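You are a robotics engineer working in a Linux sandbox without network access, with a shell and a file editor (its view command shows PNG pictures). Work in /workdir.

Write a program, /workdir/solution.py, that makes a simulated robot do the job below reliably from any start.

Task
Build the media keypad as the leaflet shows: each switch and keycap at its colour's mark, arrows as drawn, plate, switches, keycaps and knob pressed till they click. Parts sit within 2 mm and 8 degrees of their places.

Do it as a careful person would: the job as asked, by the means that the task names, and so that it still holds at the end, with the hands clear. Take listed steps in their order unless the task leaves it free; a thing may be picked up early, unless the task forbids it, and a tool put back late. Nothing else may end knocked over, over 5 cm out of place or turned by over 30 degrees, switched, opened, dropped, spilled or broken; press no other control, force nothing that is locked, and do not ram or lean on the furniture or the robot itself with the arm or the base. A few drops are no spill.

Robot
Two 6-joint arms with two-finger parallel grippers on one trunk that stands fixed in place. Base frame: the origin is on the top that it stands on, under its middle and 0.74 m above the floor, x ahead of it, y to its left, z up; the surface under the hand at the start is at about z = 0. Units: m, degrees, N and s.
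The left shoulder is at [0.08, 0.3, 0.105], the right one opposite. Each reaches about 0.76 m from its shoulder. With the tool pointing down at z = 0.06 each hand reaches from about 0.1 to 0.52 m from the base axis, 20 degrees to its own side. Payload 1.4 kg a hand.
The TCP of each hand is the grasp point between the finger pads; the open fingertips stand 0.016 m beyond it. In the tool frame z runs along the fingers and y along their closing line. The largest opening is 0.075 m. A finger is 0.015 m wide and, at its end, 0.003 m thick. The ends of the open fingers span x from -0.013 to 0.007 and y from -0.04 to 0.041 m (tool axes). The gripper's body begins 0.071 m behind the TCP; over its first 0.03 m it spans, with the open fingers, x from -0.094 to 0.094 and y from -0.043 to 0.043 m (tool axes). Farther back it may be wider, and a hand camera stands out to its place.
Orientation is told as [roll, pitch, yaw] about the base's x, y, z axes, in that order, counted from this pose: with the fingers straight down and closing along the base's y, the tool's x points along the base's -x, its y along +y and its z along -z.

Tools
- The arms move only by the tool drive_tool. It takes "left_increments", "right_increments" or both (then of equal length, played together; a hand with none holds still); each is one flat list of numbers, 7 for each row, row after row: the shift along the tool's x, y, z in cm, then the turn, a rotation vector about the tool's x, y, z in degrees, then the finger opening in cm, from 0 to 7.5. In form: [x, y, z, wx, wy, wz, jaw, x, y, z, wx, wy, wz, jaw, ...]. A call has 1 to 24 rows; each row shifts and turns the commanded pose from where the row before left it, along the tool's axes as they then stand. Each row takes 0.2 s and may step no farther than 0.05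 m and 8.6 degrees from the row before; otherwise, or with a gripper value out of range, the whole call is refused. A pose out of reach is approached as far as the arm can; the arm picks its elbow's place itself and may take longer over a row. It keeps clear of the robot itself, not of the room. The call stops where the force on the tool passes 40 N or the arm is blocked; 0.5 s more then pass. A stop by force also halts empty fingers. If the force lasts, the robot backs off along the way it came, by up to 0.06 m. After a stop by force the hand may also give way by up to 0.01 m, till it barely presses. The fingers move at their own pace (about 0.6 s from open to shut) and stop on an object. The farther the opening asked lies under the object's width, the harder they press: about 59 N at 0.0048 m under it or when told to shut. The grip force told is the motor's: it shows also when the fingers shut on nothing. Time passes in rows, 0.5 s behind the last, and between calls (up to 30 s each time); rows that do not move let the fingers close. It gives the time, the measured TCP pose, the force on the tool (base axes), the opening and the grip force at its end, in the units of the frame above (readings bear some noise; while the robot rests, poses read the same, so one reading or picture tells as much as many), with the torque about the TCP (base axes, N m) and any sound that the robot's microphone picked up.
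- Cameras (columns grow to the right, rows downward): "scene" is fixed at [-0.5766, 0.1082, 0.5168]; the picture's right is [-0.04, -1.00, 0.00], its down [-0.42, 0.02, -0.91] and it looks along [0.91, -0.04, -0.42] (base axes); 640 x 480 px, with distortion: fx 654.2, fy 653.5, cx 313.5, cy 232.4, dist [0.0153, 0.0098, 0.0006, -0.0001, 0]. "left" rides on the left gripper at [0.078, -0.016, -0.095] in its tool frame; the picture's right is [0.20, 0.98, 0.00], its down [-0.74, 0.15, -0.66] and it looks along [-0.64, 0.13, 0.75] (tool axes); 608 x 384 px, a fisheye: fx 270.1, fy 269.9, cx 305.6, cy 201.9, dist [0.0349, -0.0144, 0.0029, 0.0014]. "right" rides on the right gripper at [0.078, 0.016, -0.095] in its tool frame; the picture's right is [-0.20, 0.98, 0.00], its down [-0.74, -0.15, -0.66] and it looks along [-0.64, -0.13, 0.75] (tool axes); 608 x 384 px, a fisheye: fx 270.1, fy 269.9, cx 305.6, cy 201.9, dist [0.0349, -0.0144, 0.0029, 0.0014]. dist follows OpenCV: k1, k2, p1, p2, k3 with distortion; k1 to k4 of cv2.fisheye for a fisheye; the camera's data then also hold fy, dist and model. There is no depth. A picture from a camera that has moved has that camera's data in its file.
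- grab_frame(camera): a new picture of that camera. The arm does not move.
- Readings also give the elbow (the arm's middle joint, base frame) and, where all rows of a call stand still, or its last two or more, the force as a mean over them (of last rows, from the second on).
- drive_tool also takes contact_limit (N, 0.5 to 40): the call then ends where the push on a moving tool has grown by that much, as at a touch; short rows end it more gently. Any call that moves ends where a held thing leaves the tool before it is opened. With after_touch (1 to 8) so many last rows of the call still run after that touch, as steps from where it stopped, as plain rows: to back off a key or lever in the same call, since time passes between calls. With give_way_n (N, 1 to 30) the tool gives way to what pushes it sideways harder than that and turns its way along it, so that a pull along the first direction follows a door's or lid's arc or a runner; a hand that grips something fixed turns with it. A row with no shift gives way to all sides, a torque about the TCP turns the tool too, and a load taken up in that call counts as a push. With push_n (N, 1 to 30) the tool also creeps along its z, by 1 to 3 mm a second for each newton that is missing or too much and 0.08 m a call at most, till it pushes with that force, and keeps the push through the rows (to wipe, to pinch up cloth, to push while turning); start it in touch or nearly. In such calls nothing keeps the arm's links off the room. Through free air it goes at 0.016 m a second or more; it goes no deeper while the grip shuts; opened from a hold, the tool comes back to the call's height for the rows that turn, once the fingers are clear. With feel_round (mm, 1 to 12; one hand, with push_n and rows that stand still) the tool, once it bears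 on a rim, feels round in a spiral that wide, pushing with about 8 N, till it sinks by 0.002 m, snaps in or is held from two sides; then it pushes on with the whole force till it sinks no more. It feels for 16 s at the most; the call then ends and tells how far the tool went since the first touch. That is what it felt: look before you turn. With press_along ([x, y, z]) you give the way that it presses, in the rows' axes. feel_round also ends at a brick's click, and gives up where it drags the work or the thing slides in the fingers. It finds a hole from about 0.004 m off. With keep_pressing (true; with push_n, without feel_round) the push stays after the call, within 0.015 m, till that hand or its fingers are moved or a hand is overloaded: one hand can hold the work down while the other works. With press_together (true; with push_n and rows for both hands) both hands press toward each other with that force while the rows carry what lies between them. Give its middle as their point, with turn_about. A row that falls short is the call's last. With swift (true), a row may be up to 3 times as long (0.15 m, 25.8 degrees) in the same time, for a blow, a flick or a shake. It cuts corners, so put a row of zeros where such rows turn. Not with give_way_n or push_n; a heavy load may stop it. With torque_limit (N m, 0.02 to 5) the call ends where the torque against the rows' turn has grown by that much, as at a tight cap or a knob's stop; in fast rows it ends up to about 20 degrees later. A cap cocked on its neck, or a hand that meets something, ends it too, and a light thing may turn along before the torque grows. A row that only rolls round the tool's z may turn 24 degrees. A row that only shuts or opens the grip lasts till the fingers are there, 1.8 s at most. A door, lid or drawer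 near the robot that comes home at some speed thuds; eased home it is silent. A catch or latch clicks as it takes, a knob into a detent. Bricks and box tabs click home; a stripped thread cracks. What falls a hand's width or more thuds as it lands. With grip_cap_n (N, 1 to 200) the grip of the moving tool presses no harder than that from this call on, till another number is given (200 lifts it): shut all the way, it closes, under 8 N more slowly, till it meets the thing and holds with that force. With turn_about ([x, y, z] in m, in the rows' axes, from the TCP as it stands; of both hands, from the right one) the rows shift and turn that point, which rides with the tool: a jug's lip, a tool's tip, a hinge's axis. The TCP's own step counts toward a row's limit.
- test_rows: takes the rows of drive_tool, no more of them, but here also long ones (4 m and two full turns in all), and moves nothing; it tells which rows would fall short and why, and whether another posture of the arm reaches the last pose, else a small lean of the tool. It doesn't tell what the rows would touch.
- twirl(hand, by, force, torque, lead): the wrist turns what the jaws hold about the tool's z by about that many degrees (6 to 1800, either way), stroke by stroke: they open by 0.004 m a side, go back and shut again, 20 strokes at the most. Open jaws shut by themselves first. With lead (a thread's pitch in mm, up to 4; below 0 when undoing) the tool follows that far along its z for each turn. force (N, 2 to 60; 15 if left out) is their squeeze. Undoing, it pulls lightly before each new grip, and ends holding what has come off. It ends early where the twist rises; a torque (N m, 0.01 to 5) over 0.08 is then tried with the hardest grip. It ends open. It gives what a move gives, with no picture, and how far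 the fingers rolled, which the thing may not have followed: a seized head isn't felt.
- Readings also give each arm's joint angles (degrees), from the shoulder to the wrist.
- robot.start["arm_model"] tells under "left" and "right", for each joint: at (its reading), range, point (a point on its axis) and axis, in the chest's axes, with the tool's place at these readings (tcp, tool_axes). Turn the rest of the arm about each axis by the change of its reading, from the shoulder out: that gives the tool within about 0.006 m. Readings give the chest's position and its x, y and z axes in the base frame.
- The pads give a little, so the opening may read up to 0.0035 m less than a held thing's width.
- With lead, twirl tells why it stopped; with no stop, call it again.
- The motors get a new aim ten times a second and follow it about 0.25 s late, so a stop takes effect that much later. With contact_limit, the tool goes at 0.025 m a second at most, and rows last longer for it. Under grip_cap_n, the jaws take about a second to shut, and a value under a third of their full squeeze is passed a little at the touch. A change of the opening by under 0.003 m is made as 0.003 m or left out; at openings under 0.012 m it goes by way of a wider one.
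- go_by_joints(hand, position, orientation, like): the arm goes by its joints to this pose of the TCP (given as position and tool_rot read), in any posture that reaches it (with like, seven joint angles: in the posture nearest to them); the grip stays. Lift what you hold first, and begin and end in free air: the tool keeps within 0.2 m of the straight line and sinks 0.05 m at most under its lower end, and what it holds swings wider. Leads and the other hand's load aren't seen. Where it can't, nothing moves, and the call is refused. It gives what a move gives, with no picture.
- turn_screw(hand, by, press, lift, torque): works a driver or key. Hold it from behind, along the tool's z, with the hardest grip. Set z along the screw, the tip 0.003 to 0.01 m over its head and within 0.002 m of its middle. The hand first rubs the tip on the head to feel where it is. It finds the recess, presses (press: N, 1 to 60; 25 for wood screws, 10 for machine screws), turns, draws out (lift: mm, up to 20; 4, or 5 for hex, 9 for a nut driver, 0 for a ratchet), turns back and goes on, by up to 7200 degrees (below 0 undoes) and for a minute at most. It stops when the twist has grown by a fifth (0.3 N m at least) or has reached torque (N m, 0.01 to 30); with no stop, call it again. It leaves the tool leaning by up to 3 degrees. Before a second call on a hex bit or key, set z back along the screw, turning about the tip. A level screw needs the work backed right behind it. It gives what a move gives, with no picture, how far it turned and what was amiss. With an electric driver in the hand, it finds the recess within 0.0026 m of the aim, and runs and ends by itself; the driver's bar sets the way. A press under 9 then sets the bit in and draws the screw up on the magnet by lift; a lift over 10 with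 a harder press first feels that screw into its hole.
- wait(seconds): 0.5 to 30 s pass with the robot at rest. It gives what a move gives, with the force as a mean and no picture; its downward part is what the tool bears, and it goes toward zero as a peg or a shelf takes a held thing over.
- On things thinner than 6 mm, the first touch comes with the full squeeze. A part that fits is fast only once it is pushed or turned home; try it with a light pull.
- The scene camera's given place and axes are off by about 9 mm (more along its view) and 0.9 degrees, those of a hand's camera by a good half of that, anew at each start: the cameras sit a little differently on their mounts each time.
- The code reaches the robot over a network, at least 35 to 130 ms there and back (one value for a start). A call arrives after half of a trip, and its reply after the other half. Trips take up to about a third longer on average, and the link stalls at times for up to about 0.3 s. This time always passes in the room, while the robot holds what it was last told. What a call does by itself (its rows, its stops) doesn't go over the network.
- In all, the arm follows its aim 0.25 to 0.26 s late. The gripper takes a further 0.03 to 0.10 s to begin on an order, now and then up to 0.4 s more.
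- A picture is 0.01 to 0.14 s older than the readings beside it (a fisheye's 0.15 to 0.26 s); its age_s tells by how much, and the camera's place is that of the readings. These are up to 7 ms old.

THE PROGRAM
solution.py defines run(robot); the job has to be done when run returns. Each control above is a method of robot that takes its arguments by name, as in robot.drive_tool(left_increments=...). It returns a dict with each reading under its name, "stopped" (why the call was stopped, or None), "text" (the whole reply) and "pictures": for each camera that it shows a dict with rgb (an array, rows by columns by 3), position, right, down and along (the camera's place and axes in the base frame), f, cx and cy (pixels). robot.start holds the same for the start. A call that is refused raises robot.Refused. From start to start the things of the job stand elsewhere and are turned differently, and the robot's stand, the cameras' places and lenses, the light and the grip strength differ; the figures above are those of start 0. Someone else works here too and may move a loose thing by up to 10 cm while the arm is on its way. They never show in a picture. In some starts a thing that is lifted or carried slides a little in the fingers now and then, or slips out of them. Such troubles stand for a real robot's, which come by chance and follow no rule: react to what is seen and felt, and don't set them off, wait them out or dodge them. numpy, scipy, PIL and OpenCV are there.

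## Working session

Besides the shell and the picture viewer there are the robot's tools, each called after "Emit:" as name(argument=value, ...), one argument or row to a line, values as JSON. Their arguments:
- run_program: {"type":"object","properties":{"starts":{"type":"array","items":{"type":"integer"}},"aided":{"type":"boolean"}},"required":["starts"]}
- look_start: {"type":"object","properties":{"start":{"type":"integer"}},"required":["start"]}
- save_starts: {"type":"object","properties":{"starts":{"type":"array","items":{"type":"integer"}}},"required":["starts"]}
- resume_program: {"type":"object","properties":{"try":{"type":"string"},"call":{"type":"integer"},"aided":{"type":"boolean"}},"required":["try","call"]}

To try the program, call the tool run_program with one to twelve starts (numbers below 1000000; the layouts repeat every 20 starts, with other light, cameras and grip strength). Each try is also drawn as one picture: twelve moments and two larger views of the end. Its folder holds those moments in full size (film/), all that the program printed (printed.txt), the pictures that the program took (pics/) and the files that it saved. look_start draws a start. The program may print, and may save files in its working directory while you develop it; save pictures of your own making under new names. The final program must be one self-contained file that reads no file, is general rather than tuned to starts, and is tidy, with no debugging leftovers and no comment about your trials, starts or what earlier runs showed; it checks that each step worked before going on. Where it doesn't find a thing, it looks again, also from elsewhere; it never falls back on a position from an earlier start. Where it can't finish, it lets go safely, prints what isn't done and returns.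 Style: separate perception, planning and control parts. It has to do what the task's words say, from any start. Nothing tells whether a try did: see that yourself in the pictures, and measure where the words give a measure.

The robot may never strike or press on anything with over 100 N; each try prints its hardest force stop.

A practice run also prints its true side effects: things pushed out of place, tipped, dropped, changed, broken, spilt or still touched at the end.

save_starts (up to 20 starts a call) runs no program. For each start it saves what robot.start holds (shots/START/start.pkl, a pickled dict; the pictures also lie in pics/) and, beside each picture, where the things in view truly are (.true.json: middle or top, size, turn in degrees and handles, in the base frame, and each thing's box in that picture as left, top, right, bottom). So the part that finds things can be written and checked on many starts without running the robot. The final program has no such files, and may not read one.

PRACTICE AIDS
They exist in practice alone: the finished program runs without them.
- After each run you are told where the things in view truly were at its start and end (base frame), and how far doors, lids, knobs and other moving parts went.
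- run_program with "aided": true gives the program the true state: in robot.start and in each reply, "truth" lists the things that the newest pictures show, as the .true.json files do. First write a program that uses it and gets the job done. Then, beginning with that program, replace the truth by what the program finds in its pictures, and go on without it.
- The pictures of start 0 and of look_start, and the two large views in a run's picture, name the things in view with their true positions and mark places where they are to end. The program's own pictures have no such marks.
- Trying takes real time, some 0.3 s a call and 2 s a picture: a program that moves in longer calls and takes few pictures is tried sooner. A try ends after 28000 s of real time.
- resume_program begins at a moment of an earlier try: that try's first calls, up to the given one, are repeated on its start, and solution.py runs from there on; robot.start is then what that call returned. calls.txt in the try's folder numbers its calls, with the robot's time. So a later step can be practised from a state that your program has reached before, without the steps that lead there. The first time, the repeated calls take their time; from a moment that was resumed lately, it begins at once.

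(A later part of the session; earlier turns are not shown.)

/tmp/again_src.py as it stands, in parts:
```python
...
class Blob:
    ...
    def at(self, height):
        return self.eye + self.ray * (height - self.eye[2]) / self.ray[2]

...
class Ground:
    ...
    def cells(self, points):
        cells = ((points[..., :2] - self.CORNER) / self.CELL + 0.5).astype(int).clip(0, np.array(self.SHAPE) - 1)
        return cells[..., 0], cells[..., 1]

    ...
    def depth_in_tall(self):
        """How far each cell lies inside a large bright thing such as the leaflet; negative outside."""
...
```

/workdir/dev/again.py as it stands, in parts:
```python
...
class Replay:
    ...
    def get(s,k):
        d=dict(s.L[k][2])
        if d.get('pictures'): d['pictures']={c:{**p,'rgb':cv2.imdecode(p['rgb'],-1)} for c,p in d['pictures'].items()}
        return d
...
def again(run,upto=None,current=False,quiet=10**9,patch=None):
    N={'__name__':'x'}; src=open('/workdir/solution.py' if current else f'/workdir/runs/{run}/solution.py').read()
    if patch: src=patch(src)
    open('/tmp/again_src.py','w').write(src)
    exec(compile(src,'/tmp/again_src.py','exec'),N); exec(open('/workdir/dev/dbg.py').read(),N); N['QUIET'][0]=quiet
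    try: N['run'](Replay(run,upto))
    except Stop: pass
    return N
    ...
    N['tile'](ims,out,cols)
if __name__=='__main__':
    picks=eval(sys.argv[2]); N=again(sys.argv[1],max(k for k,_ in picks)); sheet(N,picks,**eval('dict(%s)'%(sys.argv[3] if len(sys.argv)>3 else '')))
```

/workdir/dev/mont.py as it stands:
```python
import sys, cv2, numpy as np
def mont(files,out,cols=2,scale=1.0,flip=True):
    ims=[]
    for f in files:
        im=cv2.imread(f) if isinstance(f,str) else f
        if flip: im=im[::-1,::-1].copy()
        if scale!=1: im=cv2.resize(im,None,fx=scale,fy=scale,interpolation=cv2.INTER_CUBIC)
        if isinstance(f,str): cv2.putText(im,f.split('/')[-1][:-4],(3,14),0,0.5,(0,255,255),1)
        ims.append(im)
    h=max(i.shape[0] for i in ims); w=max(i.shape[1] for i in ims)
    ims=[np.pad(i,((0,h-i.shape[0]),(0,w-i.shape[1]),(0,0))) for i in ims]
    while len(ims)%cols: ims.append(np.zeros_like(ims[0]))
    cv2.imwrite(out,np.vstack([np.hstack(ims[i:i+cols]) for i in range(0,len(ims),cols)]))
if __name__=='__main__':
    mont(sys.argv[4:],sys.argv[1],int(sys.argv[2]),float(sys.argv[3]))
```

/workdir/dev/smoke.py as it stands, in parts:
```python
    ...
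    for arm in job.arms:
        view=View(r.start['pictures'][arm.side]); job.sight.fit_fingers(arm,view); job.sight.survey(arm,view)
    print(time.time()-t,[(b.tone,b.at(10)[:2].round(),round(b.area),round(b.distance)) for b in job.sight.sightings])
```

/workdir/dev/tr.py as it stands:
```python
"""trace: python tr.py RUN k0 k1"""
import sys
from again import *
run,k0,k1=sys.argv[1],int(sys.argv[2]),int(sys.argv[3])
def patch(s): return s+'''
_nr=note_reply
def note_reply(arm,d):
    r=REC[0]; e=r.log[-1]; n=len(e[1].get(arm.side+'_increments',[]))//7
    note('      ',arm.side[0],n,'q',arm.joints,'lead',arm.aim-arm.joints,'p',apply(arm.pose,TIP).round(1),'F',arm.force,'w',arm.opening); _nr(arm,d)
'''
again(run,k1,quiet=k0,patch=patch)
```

View /workdir/v/a.png

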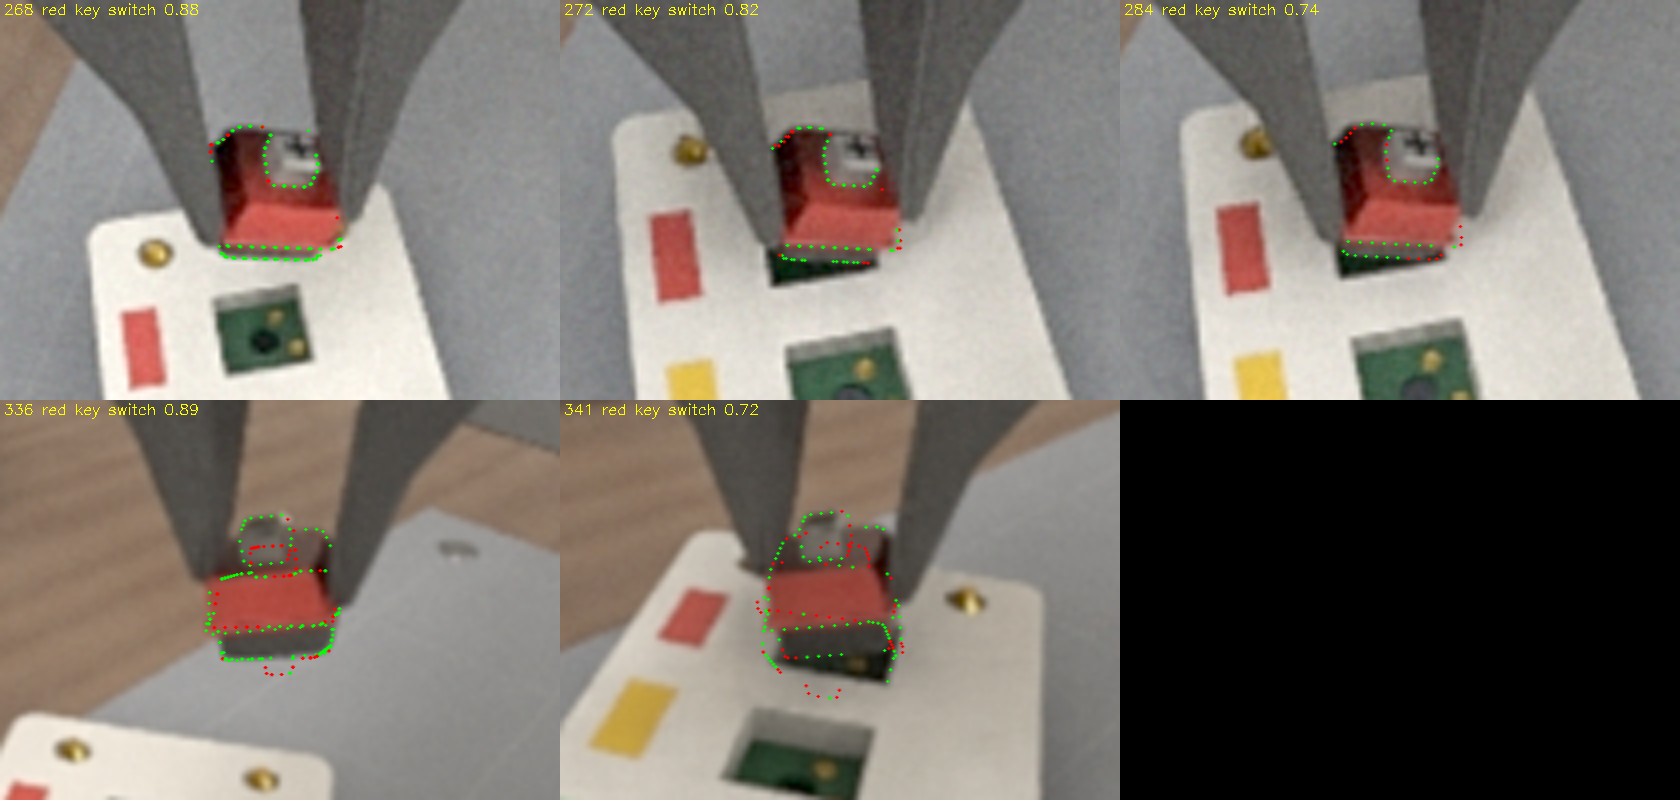

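```bash
cd /workdir; grep -v "fit \|press\|guess" runs/016_start10/notes.txt | cut -c1-190 | grep -v "route.*worst [0-9]\.\|TRY.*False\|heard: snap" | awk '!/TRY/ || ++n<12'
```

```text
[0 0] FOUND switch plate [341.7 233.1  15.8] yaw -91 tilt 2 | true [344. 234.  16.] yaw -92 tilt 0
[1 1] FOUND green key switch [ 399.8 -272.5    1.4] yaw 5 tilt 1 | true [ 404. -272.    9.] yaw -177 tilt 0
[6 12] FOUND circuit board [193.4 320.   -4.6] yaw -96 tilt 1 | true [182. 320.  10.] yaw -97 tilt 0
[15 28] FOUND keypad case [289.6  46.5   0. ] yaw 16 tilt 0 | true [276.  43.  12.] yaw 15 tilt 0
[24 43] FOUND purple key switch [ 342.4 -196.8    2.5] yaw 26 tilt 1 | true [ 353. -199.    9.] yaw 27 tilt 0
[33 60] leg circuit board left cost 0.12 0.12 tilt 0.0 to [276.49  43.57  15.4 ] SEAT
[33 60] route left [ 33.98 -29.21 141.85  68.95  88.64 -62.54] worst 36.76 ends [ 0.   36.76] bend [  2.13  15.53  -9.49 -12.    -3.3    3.07]
[34 65] TEXT None left hand out of reach, approached as far as the arm can: row 17 (row 17: the arm would meet the robot's body; short by 0.011 m and 5.0 degrees)
[35 66] HITCH the left arm was stopped on its way
[35 66] leg circuit board left cost 2.57 0.93 tilt 15.0 to [276.49  43.57  15.4 ] SEAT
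[40 75] HITCH the circuit board is not where it was
[40 75] viewpoint [185.11 322.01  10.  ] left 1.2
[43 81] viewpoint [105.9  264.46  10.  ] right 5.66
[47 91] viewpoint [215.36 228.9   10.  ] left 2.15
[51 99] FOUND green keycap [189.2 298.8  13.5] yaw 82 tilt 179 | true [230. -53.   6.] yaw 108 tilt 0
[51 99] viewpoint [185.11 322.01  10.  ] left 1.06
[75 141] FOUND purple key switch [357.1 -93.    2.4] yaw 22 tilt 10 | true [ 353. -199.    9.] yaw 27 tilt 0
[85 162] FOUND red key switch [ 167.6 -255.2    3.6] yaw 41 tilt 2 | true [ 171. -257.    9.] yaw 42 tilt 0
[85 162] viewpoint [176.82 354.89  10.  ] left 2.94
[92 173] FOUND circuit board [185.  378.9  -3.8] yaw -97 tilt 2 | true [183. 377.  10.] yaw -97 tilt 0
[121 229] leg circuit board left cost 8.71 7.05 tilt 15.0 to [277.76  45.12  15.37] SEAT
[136 248] GRIP circuit board 10.7 [-0.02  0.29  0.55]
[139 251] HELD circuit board 10.7 [ 1.   0.2  1.4 -0.6  0.8 -0.3]
[139 251] leg circuit board left cost 1.62 0.0 tilt 14.24 to [277.92  45.05  15.38] SEAT
[143 262] FOUND volume knob [333.8 -46.6   4.4] yaw 15 tilt 2 | true [332. -48.   8.] yaw 159 tilt 0
[156 280] TRY circuit board [0. 0.] True [ 0.7 -0.1  1.7  0.7  0.   0.1] F [-2.5  1.8  1.8]
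[163 286] SEATED circuit board True [ 1.4 -0.4  3.   2.7  0.4 -0.2] [276.  43.  25.] yaw 15 tilt 0
[163 286] HITCH the circuit board does not lie flat on the pins
[163 286] viewpoint [279.44  45.01  10.  ] left 0.15
[167 295] viewpoint [243.39  38.27  10.  ] left 0.07
[170 300] viewpoint [309.69 138.12  10.  ] left 0.07
[173 305] viewpoint [200.24 102.56  10.  ] left 0.06
[176 310] viewpoint [309.69 -48.09  10.  ] left 1.0
[179 313] FOUND green keycap [231.7 -50.6   1.4] yaw 107 tilt 2 | true [230. -53.   6.] yaw 108 tilt 0
[179 313] viewpoint [377.34  45.01  10.  ] left 1.0
[198 347] FOUND circuit board [274.6  47.7  15.3] yaw 12 tilt 3 | true [276.  43.  25.] yaw 15 tilt 0
[214 378] leg circuit board left cost 0.0 0.0 tilt 0.0 to [282.    44.61  15.4 ] SEAT
[218 384] FOUND yellow key switch [ 347.5 -132.8    0.6] yaw 48 tilt 4 | true [ 348. -131.    9.] yaw 49 tilt 0
[228 395] GRIP circuit board 10.7 [ 0.29 -0.17  1.02]
[231 398] HELD circuit board 10.7 [ 0.7 -0.3 -0.3  1.9  0.5 -0.2]
[231 398] leg circuit board left cost 0.02 0.0 tilt 1.94 to [281.24  42.45  15.46] SEAT
[234 401] HITCH the keypad case is not where it was
[234 401] viewpoint [281.22  42.44  10.  ] right 2.33
[234 401] route left [  0. -20. 115.  82.  90.   0.] worst 181.16 ends [  0.   181.16] bend [  2.04  -7.1  -19.55 -10.26  -0.46   2.58]
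[235 407] TEXT None the left upper arm leant on something, up to 9 N
[236 411] TEXT None the left upper arm leant on something, up to 9 N
[237 412] TEXT None the left upper arm leant on something, up to 8 N
[238 412] FOUND keypad case [274.5  43.4  -0. ] yaw 15 tilt 1 | true [276.  43.  12.] yaw 15 tilt 0
[238 412] leg circuit board left cost 7.03 0.0 tilt 1.9 to [274.45  43.24  15.35] SEAT
[239 416] TEXT None the left upper arm leant on something, up to 8 N
[240 420] TEXT None the left upper arm leant on something, up to 8 N
[250 432] TRY circuit board [0. 0.] True [ 0.6 -0.5 -0.4  1.2  0.2  0.1] F [ 0.  -0.2  2.6]
[257 439] SEATED circuit board True [ 0.8 -0.3 -0.  -1.1  0.9 -0.2] [276.  43.  25.] yaw 15 tilt 0
[257 439] leg switch plate left cost 0.97 0.97 tilt 0.0 to [275.24  43.97  16.96] SEAT
[268 452] GRIP switch plate 51.0 [0.13 0.33 0.04]
[271 454] HELD switch plate 51.0 [-0.3 -0.1 -0.2  0.1 -0.2  0. ]
[271 454] leg switch plate left cost 0.0 0.0 tilt 0.22 to [275.17  44.26  16.95] SEAT
[274 460] FOUND blue key switch [ 298.4 -137.1    5.8] yaw 1 tilt 1 | true [ 300. -137.   14.] yaw -90 tilt 0
[287 478] TRY switch plate [0. 0.] True [ 0.5 -0.7  1.2  0.3  0.2 -0.1] F [-1.3  1.2  2.2]
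[297 488] SEATED switch plate True [ 0.1 -0.8  0.2 -0.8  0.4 -0.2] [276.  43.  19.] yaw 15 tilt 0
[297 488] leg red key switch right cost 6.75 6.64 tilt 0.0 to [213.31  27.68  14.26] SEAT
[298 491] route right [  4.61 -29.85 139.66  69.99  90.19  50.08] worst 17.42 ends [ 0.71 17.42] bend [0. 0. 0. 0. 0. 0.]
[299 493] TEXT None right hand out of reach, approached as far as the arm can: row 8 (row 8: the arm would meet the robot's body; short by 0.008 m and 4.0 degrees)
[300 494] HITCH the right arm was stopped on its way
[300 494] leg red key switch right cost 11.22 5.18 tilt 30.0 to [213.31  27.68  14.26] SEAT
[313 508] GRIP red key switch 13.2 [-0.28 -0.27 -0.03]
[316 511] FOUND yellow keycap [ 210.6 -131.3    1.5] yaw -69 tilt 2 | true [ 213. -130.    6.] yaw -68 tilt 0
[316 511] FOUND blue keycap [ 242.3 -284.5    2.6] yaw -52 tilt 4 | true [ 245. -283.    6.] yaw 128 tilt 0
[316 511] HELD red key switch 13.2 [-1.5 -0.2  1.7  0.6  0.4  0.2]
[316 511] leg red key switch right cost 5.83 0.0 tilt 29.61 to [213.44  27.79  14.24] SEAT
[330 532] TRY red key switch [0. 0.] True [ 0.6 -0.5  0.9 -1.  -0.3  0. ] F [-0.9 -1.4  1.3]
[337 539] SEATED red key switch True [ 0.3 -0.2 -1.9 -1.8 -0.9  0.4] [214.  27.  23.] yaw -165 tilt 0
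[337 539] leg yellow key switch right cost 1.64 0.71 tilt 0.0 to [236.03  33.42  14.58] SEAT
[340 545] FOUND purple key switch [ 350.5 -199.3   -0.1] yaw 26 tilt 0 | true [ 353. -199.    9.] yaw 27 tilt 0
[349 554] GRIP yellow key switch 14.0 [-0.46 -0.09 -0.79]
[352 557] FOUND purple keycap [356.1 -92.9   1.1] yaw 20 tilt 1 | true [358. -93.   6.] yaw -159 tilt 0
[352 557] HELD yellow key switch 14.0 [-1.6  0.2  0.4 -2.3 -1.3  0. ]
[352 557] leg yellow key switch right cost 0.95 0.0 tilt 2.62 to [236.42  33.23  14.66] SEAT
[363 571] TRY yellow key switch [0. 0.] True [-0.3 -0.7 -0.3 -0.3  1.1  0.1] F [-1.6  0.2  3.5]
[370 578] SEATED yellow key switch True [ 0.8 -0.1 -1.4  0.8 -0.8  0.8] [236.  32.  23.] yaw 15 tilt 0
[370 578] leg green key switch right cost 0.93 0.0 tilt 0.0 to [257.61  38.44  14.66] SEAT
[380 589] GRIP green key switch 14.4 [-0.78 -0.04 -0.  ]
[383 591] HELD green key switch 14.4 [-1.7 -0.4  0.9  0.9 -1.2  0.3]
[383 591] leg green key switch right cost 0.81 0.0 tilt 1.49 to [257.6   38.39  14.66] SEAT
[399 612] TRY green key switch [0. 0.] True [-0.1  0.1  2.5 -0.3  1.  -0.1] F [ 0.9 -1.   2.6]
[406 619] SEATED green key switch True [ 0.1 -0.3 -0.7 -0.8  0.5 -0.4] [259.  38.  23.] yaw -165 tilt 0
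[406 619] leg blue key switch right cost 3.69 2.76 tilt 0.0 to [279.55  44.33  14.66] SEAT
[417 631] GRIP blue key switch 13.3 [ 0.1  -0.02  0.42]
[420 634] HELD blue key switch 13.3 [-0.7 -0.1  2.3 -0.1 -1.1  0.1]
[420 634] leg blue key switch right cost 0.49 0.0 tilt 1.12 to [280.11  43.86  14.67] SEAT
[432 650] TRY blue key switch [0. 0.] True [-0.9 -0.4  2.7 -0.4  1.   0.1] F [-1.  -2.7  3.3]
[444 663] TRY blue key switch [0. 0.] True [-1.4 -0.4  2.3 -0.6  2.5 -0. ] F [-1.3 -3.4  1. ]
[495 721] TRY blue key switch [-0.9  0. ] True [ 0.  -0.3 -0.5 -0.9  0.8  0. ] F [-1.3 -1.9  0.9]
[502 728] SEATED blue key switch True [ 0.1  0.2 -0.2  0.7 -0.2  0.1] [281.  44.  23.] yaw -166 tilt 0
[502 728] leg purple key switch right cost 0.95 0.0 tilt 0.0 to [301.72  50.02  14.64] SEAT
[513 740] GRIP purple key switch 14.3 [ 0.03 -0.82  0.02]
[516 743] HELD purple key switch 14.3 [ 0.3 -0.7  0.   2.8 -1.5 -0.2]
[516 743] leg purple key switch right cost 1.07 0.0 tilt 3.21 to [301.77  50.03  14.63] SEAT
[526 756] TRY purple key switch [0. 0.] True [ 0.5  0.4  1.6 -0.3  0.2  0.3] F [ 0.4 -0.9  1.6]
[545 778] TRY purple key switch [0. 0.] True [-0.4 -0.1  0.2 -1.   1.3  0.2] F [-2.8 -3.1  0.2]
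[685 940] HITCH the purple key switch does not go in
[685 940] leg purple key switch right cost 13.01 0.0 tilt 5.31 to [300. -10.   0.] STOPOVER
[696 955] leg purple key switch left cost 1.03 0.08 tilt 0.0 to [302.61  50.2   14.65] SEAT
[715 979] GRIP purple key switch 14.4 [-1.22  0.35 -1.76]
[718 981] HELD purple key switch 14.4 [-1.5  0.1 -1.2  0.3 -1.6 -0.7]
[718 981] leg purple key switch left cost 12.95 0.0 tilt 1.59 to [350.   0.   0.] STOPOVER
[729 998] leg purple key switch left cost 0.94 0.0 tilt 0.0 to [302.71  50.29  14.57] SEAT
[742 1011] GRIP purple key switch 14.2 [ 0.13  1.13 -1.47]
[745 1014] HELD purple key switch 14.2 [-0.7 -0.1 -1.9  2.  -2.1 -0.9]
[745 1014] leg purple key switch left cost 12.96 0.0 tilt 2.92 to [290. 150.   0.] STOPOVER
[755 1027] leg purple key switch left cost 0.95 0.01 tilt 0.0 to [302.82  50.24  14.55] SEAT
[768 1040] GRIP purple key switch 14.4 [0.44 0.02 0.12]
[771 1043] HELD purple key switch 14.4 [-0.9  0.3  0.6 -1.2 -1.9  0.4]
[771 1043] leg purple key switch left cost 0.86 0.0 tilt 2.22 to [302.87  50.22  14.54] SEAT
[905 1196] HITCH the purple key switch does not go in
[905 1196] leg purple key switch left cost 13.83 0.0 tilt 11.5 to [350.   0.   0.] STOPOVER
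[916 1209] leg purple key switch left cost 4.67 2.22 tilt 0.0 to [302.78  50.12  14.48] SEAT
[929 1224] GRIP purple key switch 14.4 [-0.61  1.29 -0.14]
[932 1227] HELD purple key switch 14.4 [-2.2  0.6  0.3 -1.9 -2.4 -0.2]
[932 1227] leg purple key switch left cost 0.96 0.0 tilt 3.02 to [302.7   50.06  14.47] SEAT
[1086 1402] HITCH the purple key switch does not go in
[1086 1402] leg purple key switch left cost 18.98 0.0 tilt 5.89 to [290. 150.   0.] STOPOVER
[1097 1416] leg purple key switch left cost 5.79 1.83 tilt 30.0 to [303.9   50.99  14.44] SEAT
[1110 1434] GRIP purple key switch 14.3 [-0.12  0.72 -0.35]
[1113 1436] HELD purple key switch 14.3 [-0.   0.6 -0.8 -2.1 -1.2  0.3]
[1113 1436] leg purple key switch left cost 5.35 0.0 tilt 28.92 to [303.84  51.3   14.44] SEAT
[1133 1459] SEATED purple key switch True [ 0.6 -0.2 -0.4 -0.3  0.1 -0.2] [303.  50.  23.] yaw -75 tilt 0
[1133 1459] viewpoint [96.96  1.92 10.  ] left 0.0
[1136 1462] FOUND red keycap [91.9  0.8  1.7] yaw 41 tilt 1 | true [93. -1.  6.] yaw -49 tilt 0
[1136 1462] leg red keycap left cost 6.5 6.5 tilt 0.0 to [213.9   27.3   30.54] SEAT
[1147 1474] GRIP red keycap 17.2 [-0.19 -0.17 -0.56]
[1150 1476] HELD red keycap 17.2 [ 0.2  0.1 -0.9 -1.   0.8  0.5]
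[1150 1476] leg red keycap left cost 0.01 0.0 tilt 1.31 to [214.21  27.43  30.51] SEAT
[1171 1502] SEATED red keycap True [-0.2  0.  -0.8  0.4  0.8  0.3] [214.  26.  34.] yaw 16 tilt 0
[1171 1502] leg yellow keycap right cost 1.41 0.0 tilt 0.0 to [235.89  32.76  30.46] SEAT
[1183 1516] GRIP yellow keycap 17.2 [-0.06  1.02 -0.1 ]
[1186 1519] HELD yellow keycap 17.2 [-0.7 -0.2  0.1  0.4  2.5  0.2]
[1186 1519] leg yellow keycap right cost 1.48 0.0 tilt 2.56 to [235.94  32.85  30.45] SEAT
[1204 1540] SEATED yellow keycap True [-0.1 -0.1 -0.1 -0.7 -1.3 -0. ] [237.  32.  34.] yaw 15 tilt 0
[1204 1540] leg green keycap right cost 1.4 0.0 tilt 0.0 to [257.93  38.86  30.4 ] SEAT
[1216 1554] GRIP green keycap 17.2 [-1.53 -0.3  -1.08]
[1219 1556] HELD green keycap 17.2 [ 0.8  0.1 -1.3 -0.6  2.4 -0.2]
[1219 1556] leg green keycap right cost 1.53 0.0 tilt 2.51 to [258.42  38.98  30.39] SEAT
[1240 1581] SEATED green keycap True [-0.2 -0.  -0.5  0.1  0.1 -0.6] [259.  38.  34.] yaw 14 tilt 0
[1240 1581] leg blue keycap right cost 1.42 0.02 tilt 0.0 to [280.22  44.84  30.36] SEAT
[1253 1596] GRIP blue keycap 17.2 [0.34 0.7  0.18]
[1256 1598] HELD blue keycap 17.2 [-0.7 -0.1 -0.2  0.7  1.5 -0.2]
[1256 1598] leg blue keycap right cost 1.51 0.0 tilt 1.68 to [280.23  44.9   30.35] SEAT
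[1272 1617] SEATED blue keycap True [ 0.2 -0.2 -1.9  0.7  4.4 -0.4] [281.  44.  34.] yaw -166 tilt 0
[1272 1617] leg purple keycap right cost 7.33 1.94 tilt 30.0 to [302.42  50.49  30.32] SEAT
[1283 1628] GRIP purple keycap 17.0 [-0.7   0.47 -0.1 ]
[1286 1630] HELD purple keycap 17.0 [-0.1  0.2 -0.3 -0.3  0.6  0.1]
[1286 1630] leg purple keycap right cost 5.63 0.0 tilt 30.64 to [303.01  49.96  30.33] SEAT
[1304 1651] SEATED purple keycap True [-0.5 -0.1 -0.6  0.3  2.1 -1.4] [303.  50.  34.] yaw -167 tilt 0
[1304 1651] leg volume knob left cost 1.5 0.0 tilt 0.0 to [331.74  58.09  23.99] SEAT
[1321 1674] GRIP volume knob 20.6 [-4.81  3.61 -4.91]
[1324 1676] HELD volume knob 20.6 [-0.1 -0.3 -5.7  0.9  1.7 -0.3]
[1324 1676] leg volume knob left cost 1.51 0.0 tilt 1.87 to [332.    58.24  23.98] SEAT
[1345 1701] SEATED volume knob True [ 0.4  0.3  0.9 -0.5 -4.  -0.1] [332.  58.  31.] yaw 95 tilt 0
```

```bash
cd /workdir; grep "guess\|fit circ" runs/016_start10/notes.txt | awk -F'[][ ]' '($2>=36 && $2<=95) || ($2>=163 && $2<=198) || $2==234 || $2==316' | cut -c1-200; grep "fit keyp" runs/016_start10/notes.txt | grep "^.23[14]";  cd dev; export OMP_NUM_THREADS=1; python tr.py 016_start4 1008 1016 | cut -c1-200 | tail -n +4
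```

```text
[40 75]    fit circuit board len 322 sup 0.25 like 0.24 m 40.9
[40 75]    guess black [315. 232.] a538 d203 knob 1.81 s0.48 y29 t93; knob 1.93 s0.26 y28 t92; knob 1.95 s0.40 y-52 t94; knob 1.98 s0.56 y140 t80;
[40 75]    guess black [235. 303.] a310 d186 knob 1.32 s0.36 y150 t86; knob 1.42 s0.26 y-148 t92; knob 1.49 s0.42 y28 t91; knob 1.50 s0.38 y100 t89;
[40 75]    guess black [126. 302.] a199 d188 knob 1.35 s0.10 y16 t89; knob 1.40 s0.00 y-101 t90; knob 1.42 s0.00 y-1 t90; knob 1.43 s0.04 y-110 t90;
[43 81]    guess green [178. 373.] a4247 d223 board 0.98 s0.95 y-98 t0; board 1.14 s0.65 y82 t2; board 2.00 s0.13 y-34 t28; board 2.04 s0.14 y-51 t2;
[51 99]    guess green [191. 299.] a315 d215 keycap 0.55 s0.76 y82 t179; keycap 0.55 s0.76 y-98 t179; keycap 0.55 s0.76 y172 t179; keycap 0.55 s0.76 y172 t179;
[75 141]    guess purple [360. -94.] a160 d215 switch 0.49 s0.97 y22 t12; switch 0.51 s0.94 y21 t12; keycap 0.52 s0.93 y110 t5; keycap 0.52 s0.93 y20 t5;
[85 162]    guess red [ 169. -256.] a207 d232 switch 0.49 s0.97 y41 t2; switch 0.51 s0.94 y43 t2; switch 0.53 s0.92 y42 t2; keycap 0.77 s0.71 y45 t3;
[92 173]    guess green [190. 377.] a5322 d297 board 0.17 s0.98 y-97 t2; board 0.17 s0.98 y-97 t2; board 0.17 s0.97 y-97 t2; board 0.33 s0.81 y83 t3;
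[163 286]    fit circuit board len 297 sup 0.96 like 0.92 m 3.4
[167 295]    guess green [243.  39.] a5175 d226 board 0.77 s0.49 y33 t41; board 0.88 s0.49 y-157 t22; board 0.99 s0.59 y15 t2; board 1.00 s0.58 y15 t5;
[170 300]    guess green [254.  43.] a4729 d232 board 1.09 s0.83 y18 t7; board 1.11 s0.68 y-161 t12; board 1.15 s0.90 y15 t1; board 1.84 s0.51 y-157 t21;
[179 313]    guess green [282.  54.] a4111 d234 board 0.99 s0.92 y14 t1; board 1.20 s0.75 y-166 t3; board 1.29 s0.58 y21 t13; board 1.43 s0.48 y29 t27;
[179 313]    guess green [235. -49.] a183 d189 keycap 0.29 s0.98 y107 t2; keycap 0.54 s0.80 y16 t2; keycap 0.54 s0.76 y-162 t3; keycap 0.58 s0.73 y-73 t3;
[188 327]    guess green [310.  33.] a168 d234 keycap 1.08 s0.65 y-67 t97; keycap 1.09 s0.65 y114 t97; keycap 1.09 s0.65 y-165 t97; keycap 1.09 s0.65 y15 t97;
[195 341]    guess green [281.  41.] a4827 d286 board 1.17 s0.73 y16 t1; board 1.26 s0.62 y11 t2; board 1.44 s0.51 y-161 t9; board 1.49 s0.36 y-175 t9;
[198 347]    guess green [274.  41.] a5377 d345 board 0.26 s0.96 y11 t4; board 0.39 s0.83 y-156 t12; board 0.42 s0.86 y-156 t10; board 0.59 s0.78 y25 t11;
[198 347]    guess black [231. 314.] a360 d235 knob 1.17 s0.76 y-81 t93; knob 1.20 s0.71 y120 t80; knob 1.20 s0.71 y-27 t87; knob 1.23 s0.44 y32 t97;
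[234 401]    fit circuit board len 421 sup 0.93 like 0.99 m 2.4
[234 401]    fit circuit board len 421 sup 0.93 like 0.99 m 0.7
[234 401]    guess yellow [360.  64.] a46 d188 keycap 3.10 s0.24 y-175 t96; keycap 3.12 s0.23 y-19 t95; keycap 3.13 s0.27 y161 t96; keycap 3.13 s0.27 y6 t96;
[234 401]    guess black [298.  67.] a633 d161 knob 1.48 s0.51 y-76 t95; knob 1.52 s0.47 y-77 t84; knob 1.53 s0.43 y-77 t97; knob 1.54 s0.43 y-81 t83;
[234 401]    guess black [271. 217.] a326 d213 knob 1.29 s0.34 y-113 t92; knob 1.32 s0.36 y1 t93; knob 1.36 s0.36 y-70 t85; knob 1.57 s0.34 y108 t87;
[316 511]    guess yellow [ 206. -135.] a196 d217 keycap 0.36 s0.92 y-68 t2; keycap 0.37 s0.90 y-155 t177; keycap 0.37 s0.90 y-65 t177; keycap 0.40 s0.90 y24 t177;
[316 511]    guess blue [ 241. -288.] a196 d205 keycap 0.44 s0.79 y-52 t4; keycap 0.44 s0.79 y-53 t4; switch 0.76 s0.51 y58 t5; keycap 0.91 s0.53 y-27 t103;
[234 401]    fit keypad case len 222 sup 0.43 like 0.86 m 8.7
[1008 1172]        l 1 q [ 35.68  51.06  49.8   80.23  92.61 -30.58] lead [ 0.15 -0.05  0.48 -0.4   0.35  0.15] p [427.5  64.9  26.4] F [ 1.6 -0.2  0.5] w 35.2
[1009 1172]    fit volume knob len 145 sup 0.95 like 1.00 m 1.4
[1010 1174]        l 3 q [ 35.76  51.57  53.72  76.64  92.79 -30.31] lead [ 0.08  0.4   0.18 -0.35  0.29  0.25] p [425.6  66.    5.6] F [ 2.4 -1.   0.1] w 35.2
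[1011 1175]        l 1 q [ 35.71  51.56  53.79  76.5   92.81 -30.33] lead [ 0.13  0.4   0.12 -0.22  0.27  0.27] p [426.   66.    5.3] F [ 0.2  0.5 -0.1] w 35.2
[1012 1175]    fit volume knob len 156 sup 0.81 like 0.92 m 3.7
[1013 1176]        l 3 q [ 35.67  51.43  54.27  76.03  92.79 -30.37] lead [ 0.03 -0.07 -0.49  0.24  0.02  0.04] p [426.4  65.6   4. ] F [-1.4  0.8 -1.1] w 35.2
[1014 1177]        l 3 q [ 35.61  51.42  54.41  76.2   92.69 -30.39] lead [ 0.06  0.01 -0.14  0.06  0.1   0.02] p [425.1  66.3   3.7] F [-0.8  0.1 -0.8] w 35.2
[1015 1178]        l 1 q [ 35.64  51.43  54.41  76.18  92.78 -30.38] lead [ 0.04 -0.   -0.14  0.08  0.01  0.01] p [425.3  66.3   3.6] F [ 0.2 -0.4  0.1] w 20.7
[1015 1178] GRIP volume knob 20.7 [-2.15  1.14 -2.95]
[1016 1180]        l 5 q [ 35.59  52.16  44.59  85.61  92.79 -30.4 ] lead [ 0.02  0.57 -0.96  0.55  0.   -0.05] p [424.5  66.6  41. ] F [-2.4  2.1 -1.5] w 20.7
cpu 55 calls 1017
```

```bash
cd /workdir/dev; cat > pk.py <<'E'
"""pictures of calls: python pk.py RUN cols scale k1 k2 ..."""
import sys,pickle,cv2,numpy as np
from mont import mont
L=pickle.load(open(f'/workdir/runs/{sys.argv[1]}/rec.pkl','rb')); ims=[]
for k in map(int,sys.argv[4:]):
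    for c,p in L[k][2]['pictures'].items():
        im=cv2.imdecode(p['rgb'],-1)[:,:,::-1]
        if c=='scene': continue
        im=im[::-1,::-1].copy(); cv2.putText(im,f'{k} {c}',(3,14),0,.5,(0,255,255),1); ims.append(im)
mont(ims,'/workdir/v/a.png',int(sys.argv[2]),float(sys.argv[3]),flip=False)
E
python pk.py 016_start10 3 0.9 40 43 51 54 163 167 170 234 316
```

```text
(no output)
```

View /workdir/v/a.png

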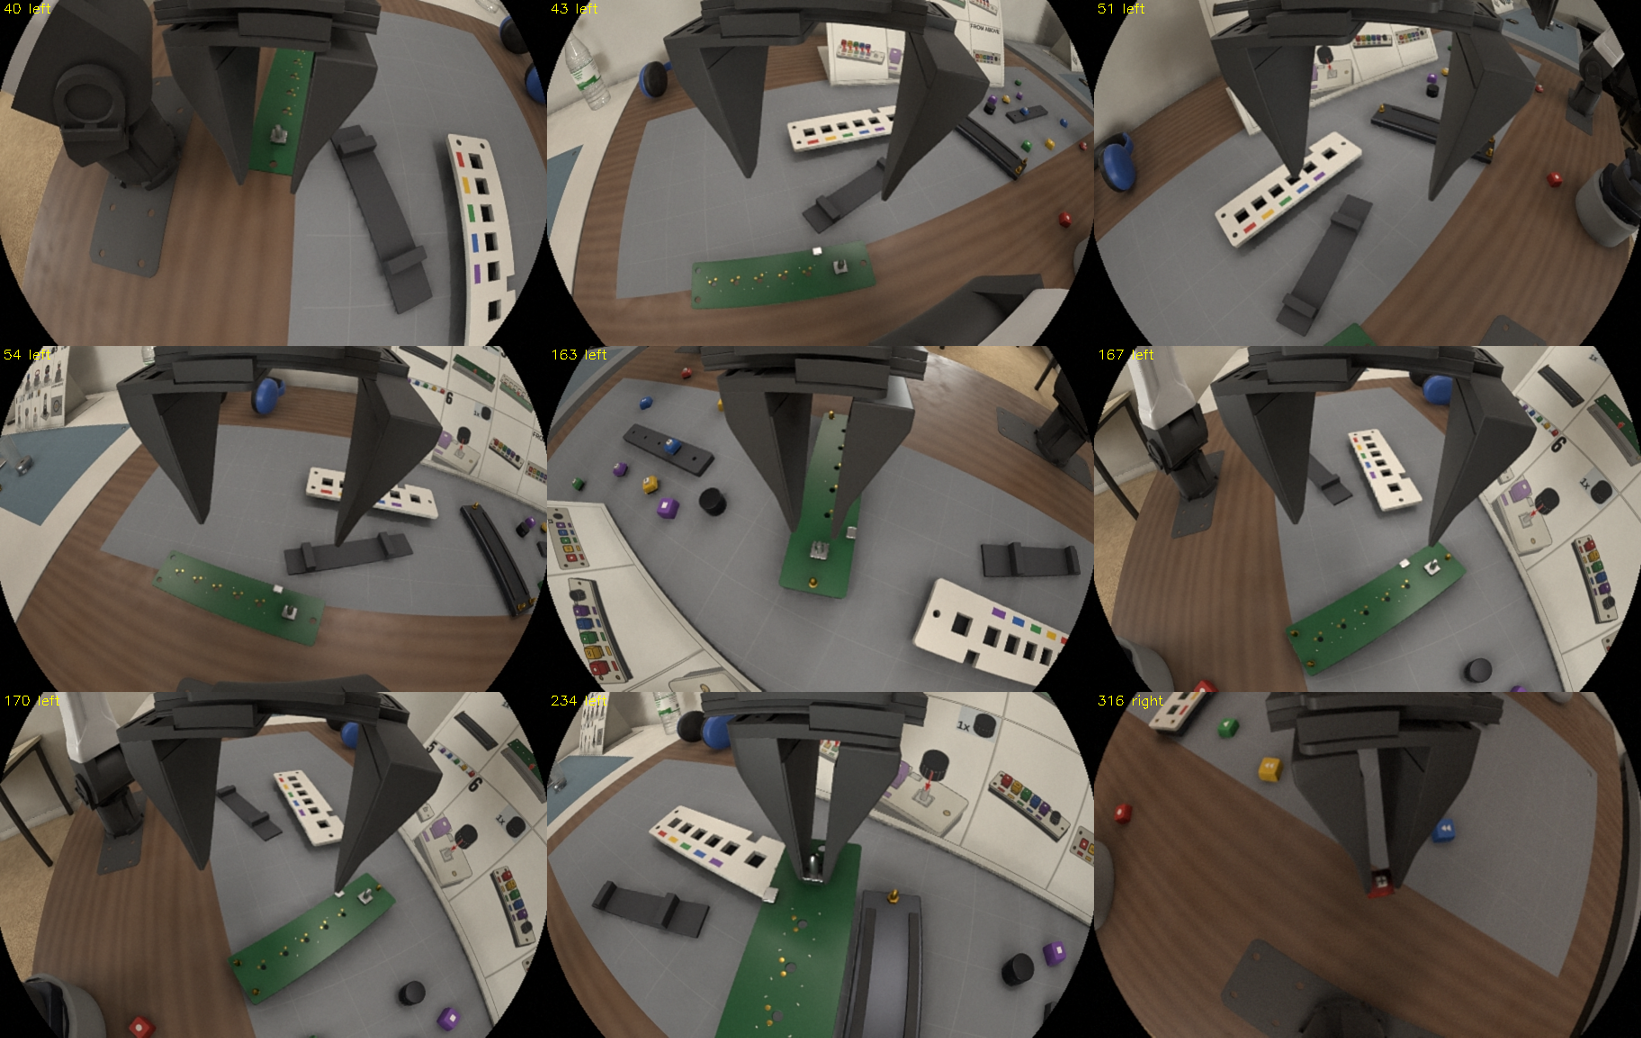

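```bash
cd /workdir/dev; export OMP_NUM_THREADS=1; python tr.py 016_start0 20 26 | cut -c1-200; cat > gm.py <<'E'
"""ground map: python gm.py RUN k [RUN k ...]"""
import sys
from again import *
def draw(N):
    job=N['JOB'][0]; g=job.sight.ground
    im=np.array([(40,40,40),(130,130,130),(0,0,255),(255,255,255)],np.uint8)[g.labels]
    t=g.depth_in_tall(); im[np.abs(t)<2.5]=(0,255,255)
    room=job.planner.room(); im[room.tops>0]=(0,200,0)
    for b in job.sight.sightings: cv2.circle(im,tuple(int(v) for v in g.cells(b.at(10))[::-1]),4,(255,0,255) if b.tone!='black' else (255,200,0),1)
    for n,t in N['TRUTH'].items(): cv2.drawMarker(im,tuple(int(v) for v in g.cells(np.array(t['centre'])*1000)[::-1]),(255,128,0),0,7)
    for p in ((60,300),(60,-300),(0,0)): cv2.circle(im,tuple(int(v) for v in g.cells(np.array(p))[::-1]),15,(0,128,255),1)
    return im[::-1,::-1].copy()
if __name__=='__main__':
    a=sys.argv[1:]; ims=[]
    for run,k in zip(a[::2],a[1::2]):
        N=again(run,int(k),current=bool(os.environ.get('CUR'))); ims.append(draw(N)); cv2.putText(ims[-1],run,(3,14),0,.5,(0,255,255),1)
    N['tile'](ims,'/workdir/v/a.png',2)
E
python gm.py 016_start0 24 016_start4 33 016_start7 33 016_start10 33
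```

```text
[20 35]        r 1 q [ -0.07   0.26  95.27  84.11  89.89 -75.02] lead [-0.13  0.44  0.28  0.19 -0.17 -0.28] p [ 320.7 -343.3  149.1] F [-0.2  0.4  0.6] w 75.0
[21 35] route right [20. 20. 75. 76. 90.  0.] worst 10.2 ends [ 1.57 10.2 ] bend [0. 0. 0. 0. 0. 0.]
[22 38]        r 8 q [20.   19.9  75.08 76.2  90.23  0.5 ] lead [ 0.2   0.8  -0.63 -0.5  -0.27 -0.2 ] p [ 392.6 -180.3  131.9] F [-4.  -2.3 -1.6] w 75.0
[23 38]        r 1 q [20.   19.92 75.03 76.23 90.19  0.5 ] lead [ 0.2   0.78 -0.58 -0.53 -0.23 -0.2 ] p [ 392.6 -180.2  132.1] F [-3.8 -1.3  0.6] w 75.0
[24 38]    fit keypad case len 177 sup 0.86 like 1.00 m 4.8
[24 38] route right [ 40.   0.  95.  84.  90. 100.] worst 18.26 ends [ 0.   18.26] bend [-39.38   2.1   -8.92  -8.58  15.85 -13.26]
[25 42]        r 24 q [-3.68  7.96 71.79 74.62 98.98 28.89] lead [43.88 -8.66 23.76  9.68 -9.26 71.41] p [ 415.3 -331.8  208.6] F [0.5 0.7 1. ] w 75.0
[25 42] TEXT stopped in row 14 (right hand): the force on the tool passed its limit at 40 N (the readings are from after the stop); the commanded pose is now the measured one stops so far: 1, the hard
[26 43]        r 1 q [-3.63  7.98 71.79 74.62 99.08 28.81] lead [-0.06 -0.01 -0.   -0.   -0.1   0.08] p [ 415.2 -332.2  208.5] F [-0.6  0.7  0.1] w 75.0
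cpu 3 calls 27
cpu 3 calls 25
cpu 3 calls 34
cpu 3 calls 34
cpu 4 calls 34Traceback (most recent call last):
  File "/workdir/dev/tr.py", line 11, in <module>
    again(run,k1,quiet=k0,patch=patch)
    ~~~~~^^^^^^^^^^^^^^^^^^^^^^^^^^^^^
  File "/workdir/dev/again.py", line 26, in again
    try: N['run'](Replay(run,upto))
         ~~~~~~~~^^^^^^^^^^^^^^^^^^
  File "/tmp/again_src.py", line 1911, in run
    try: main(r)
         ~~~~^^^
  File "/tmp/again_src.py", line 1868, in main
    job.build()
    ~~~~~~~~~^^
  File "/tmp/again_src.py", line 1858, in build
    self.look_round(arm)
    ~~~~~~~~~~~~~~~^^^^^
  File "/tmp/again_src.py", line 1664, in look_round
    self.travel(arm, joints + jitter * self.planner.random.uniform((0, -4, 0, -8, -10, -18), (10, 0, 4, 0, 10, 18)))
    ~~~~~~~~~~~^^^^^^^^^^^^^^^^^^^^^^^^^^^^^^^^^^^^^^^^^^^^^^^^^^^^^^^^^^^^^^^^^^^^^^^^^^^^^^^^^^^^^^^^^^^^^^^^^^^^^
  File "/tmp/again_src.py", line 1660, in travel
    self.go(arm, joints)
    ~~~~~~~^^^^^^^^^^^^^
  File "/tmp/again_src.py", line 1648, in go
    self.check(arm, arm.run(self.planner.route(arm, joints)[1::2]))
    ~~~~~~~~~~^^^^^^^^^^^^^^^^^^^^^^^^^^^^^^^^^^^^^^^^^^^^^^^^^^^^^
  File "/tmp/again_src.py", line 1638, in check
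    raise Hitch(f"the {arm.side} arm was stopped on its way")
x.Hitch: the right arm was stopped on its way
```

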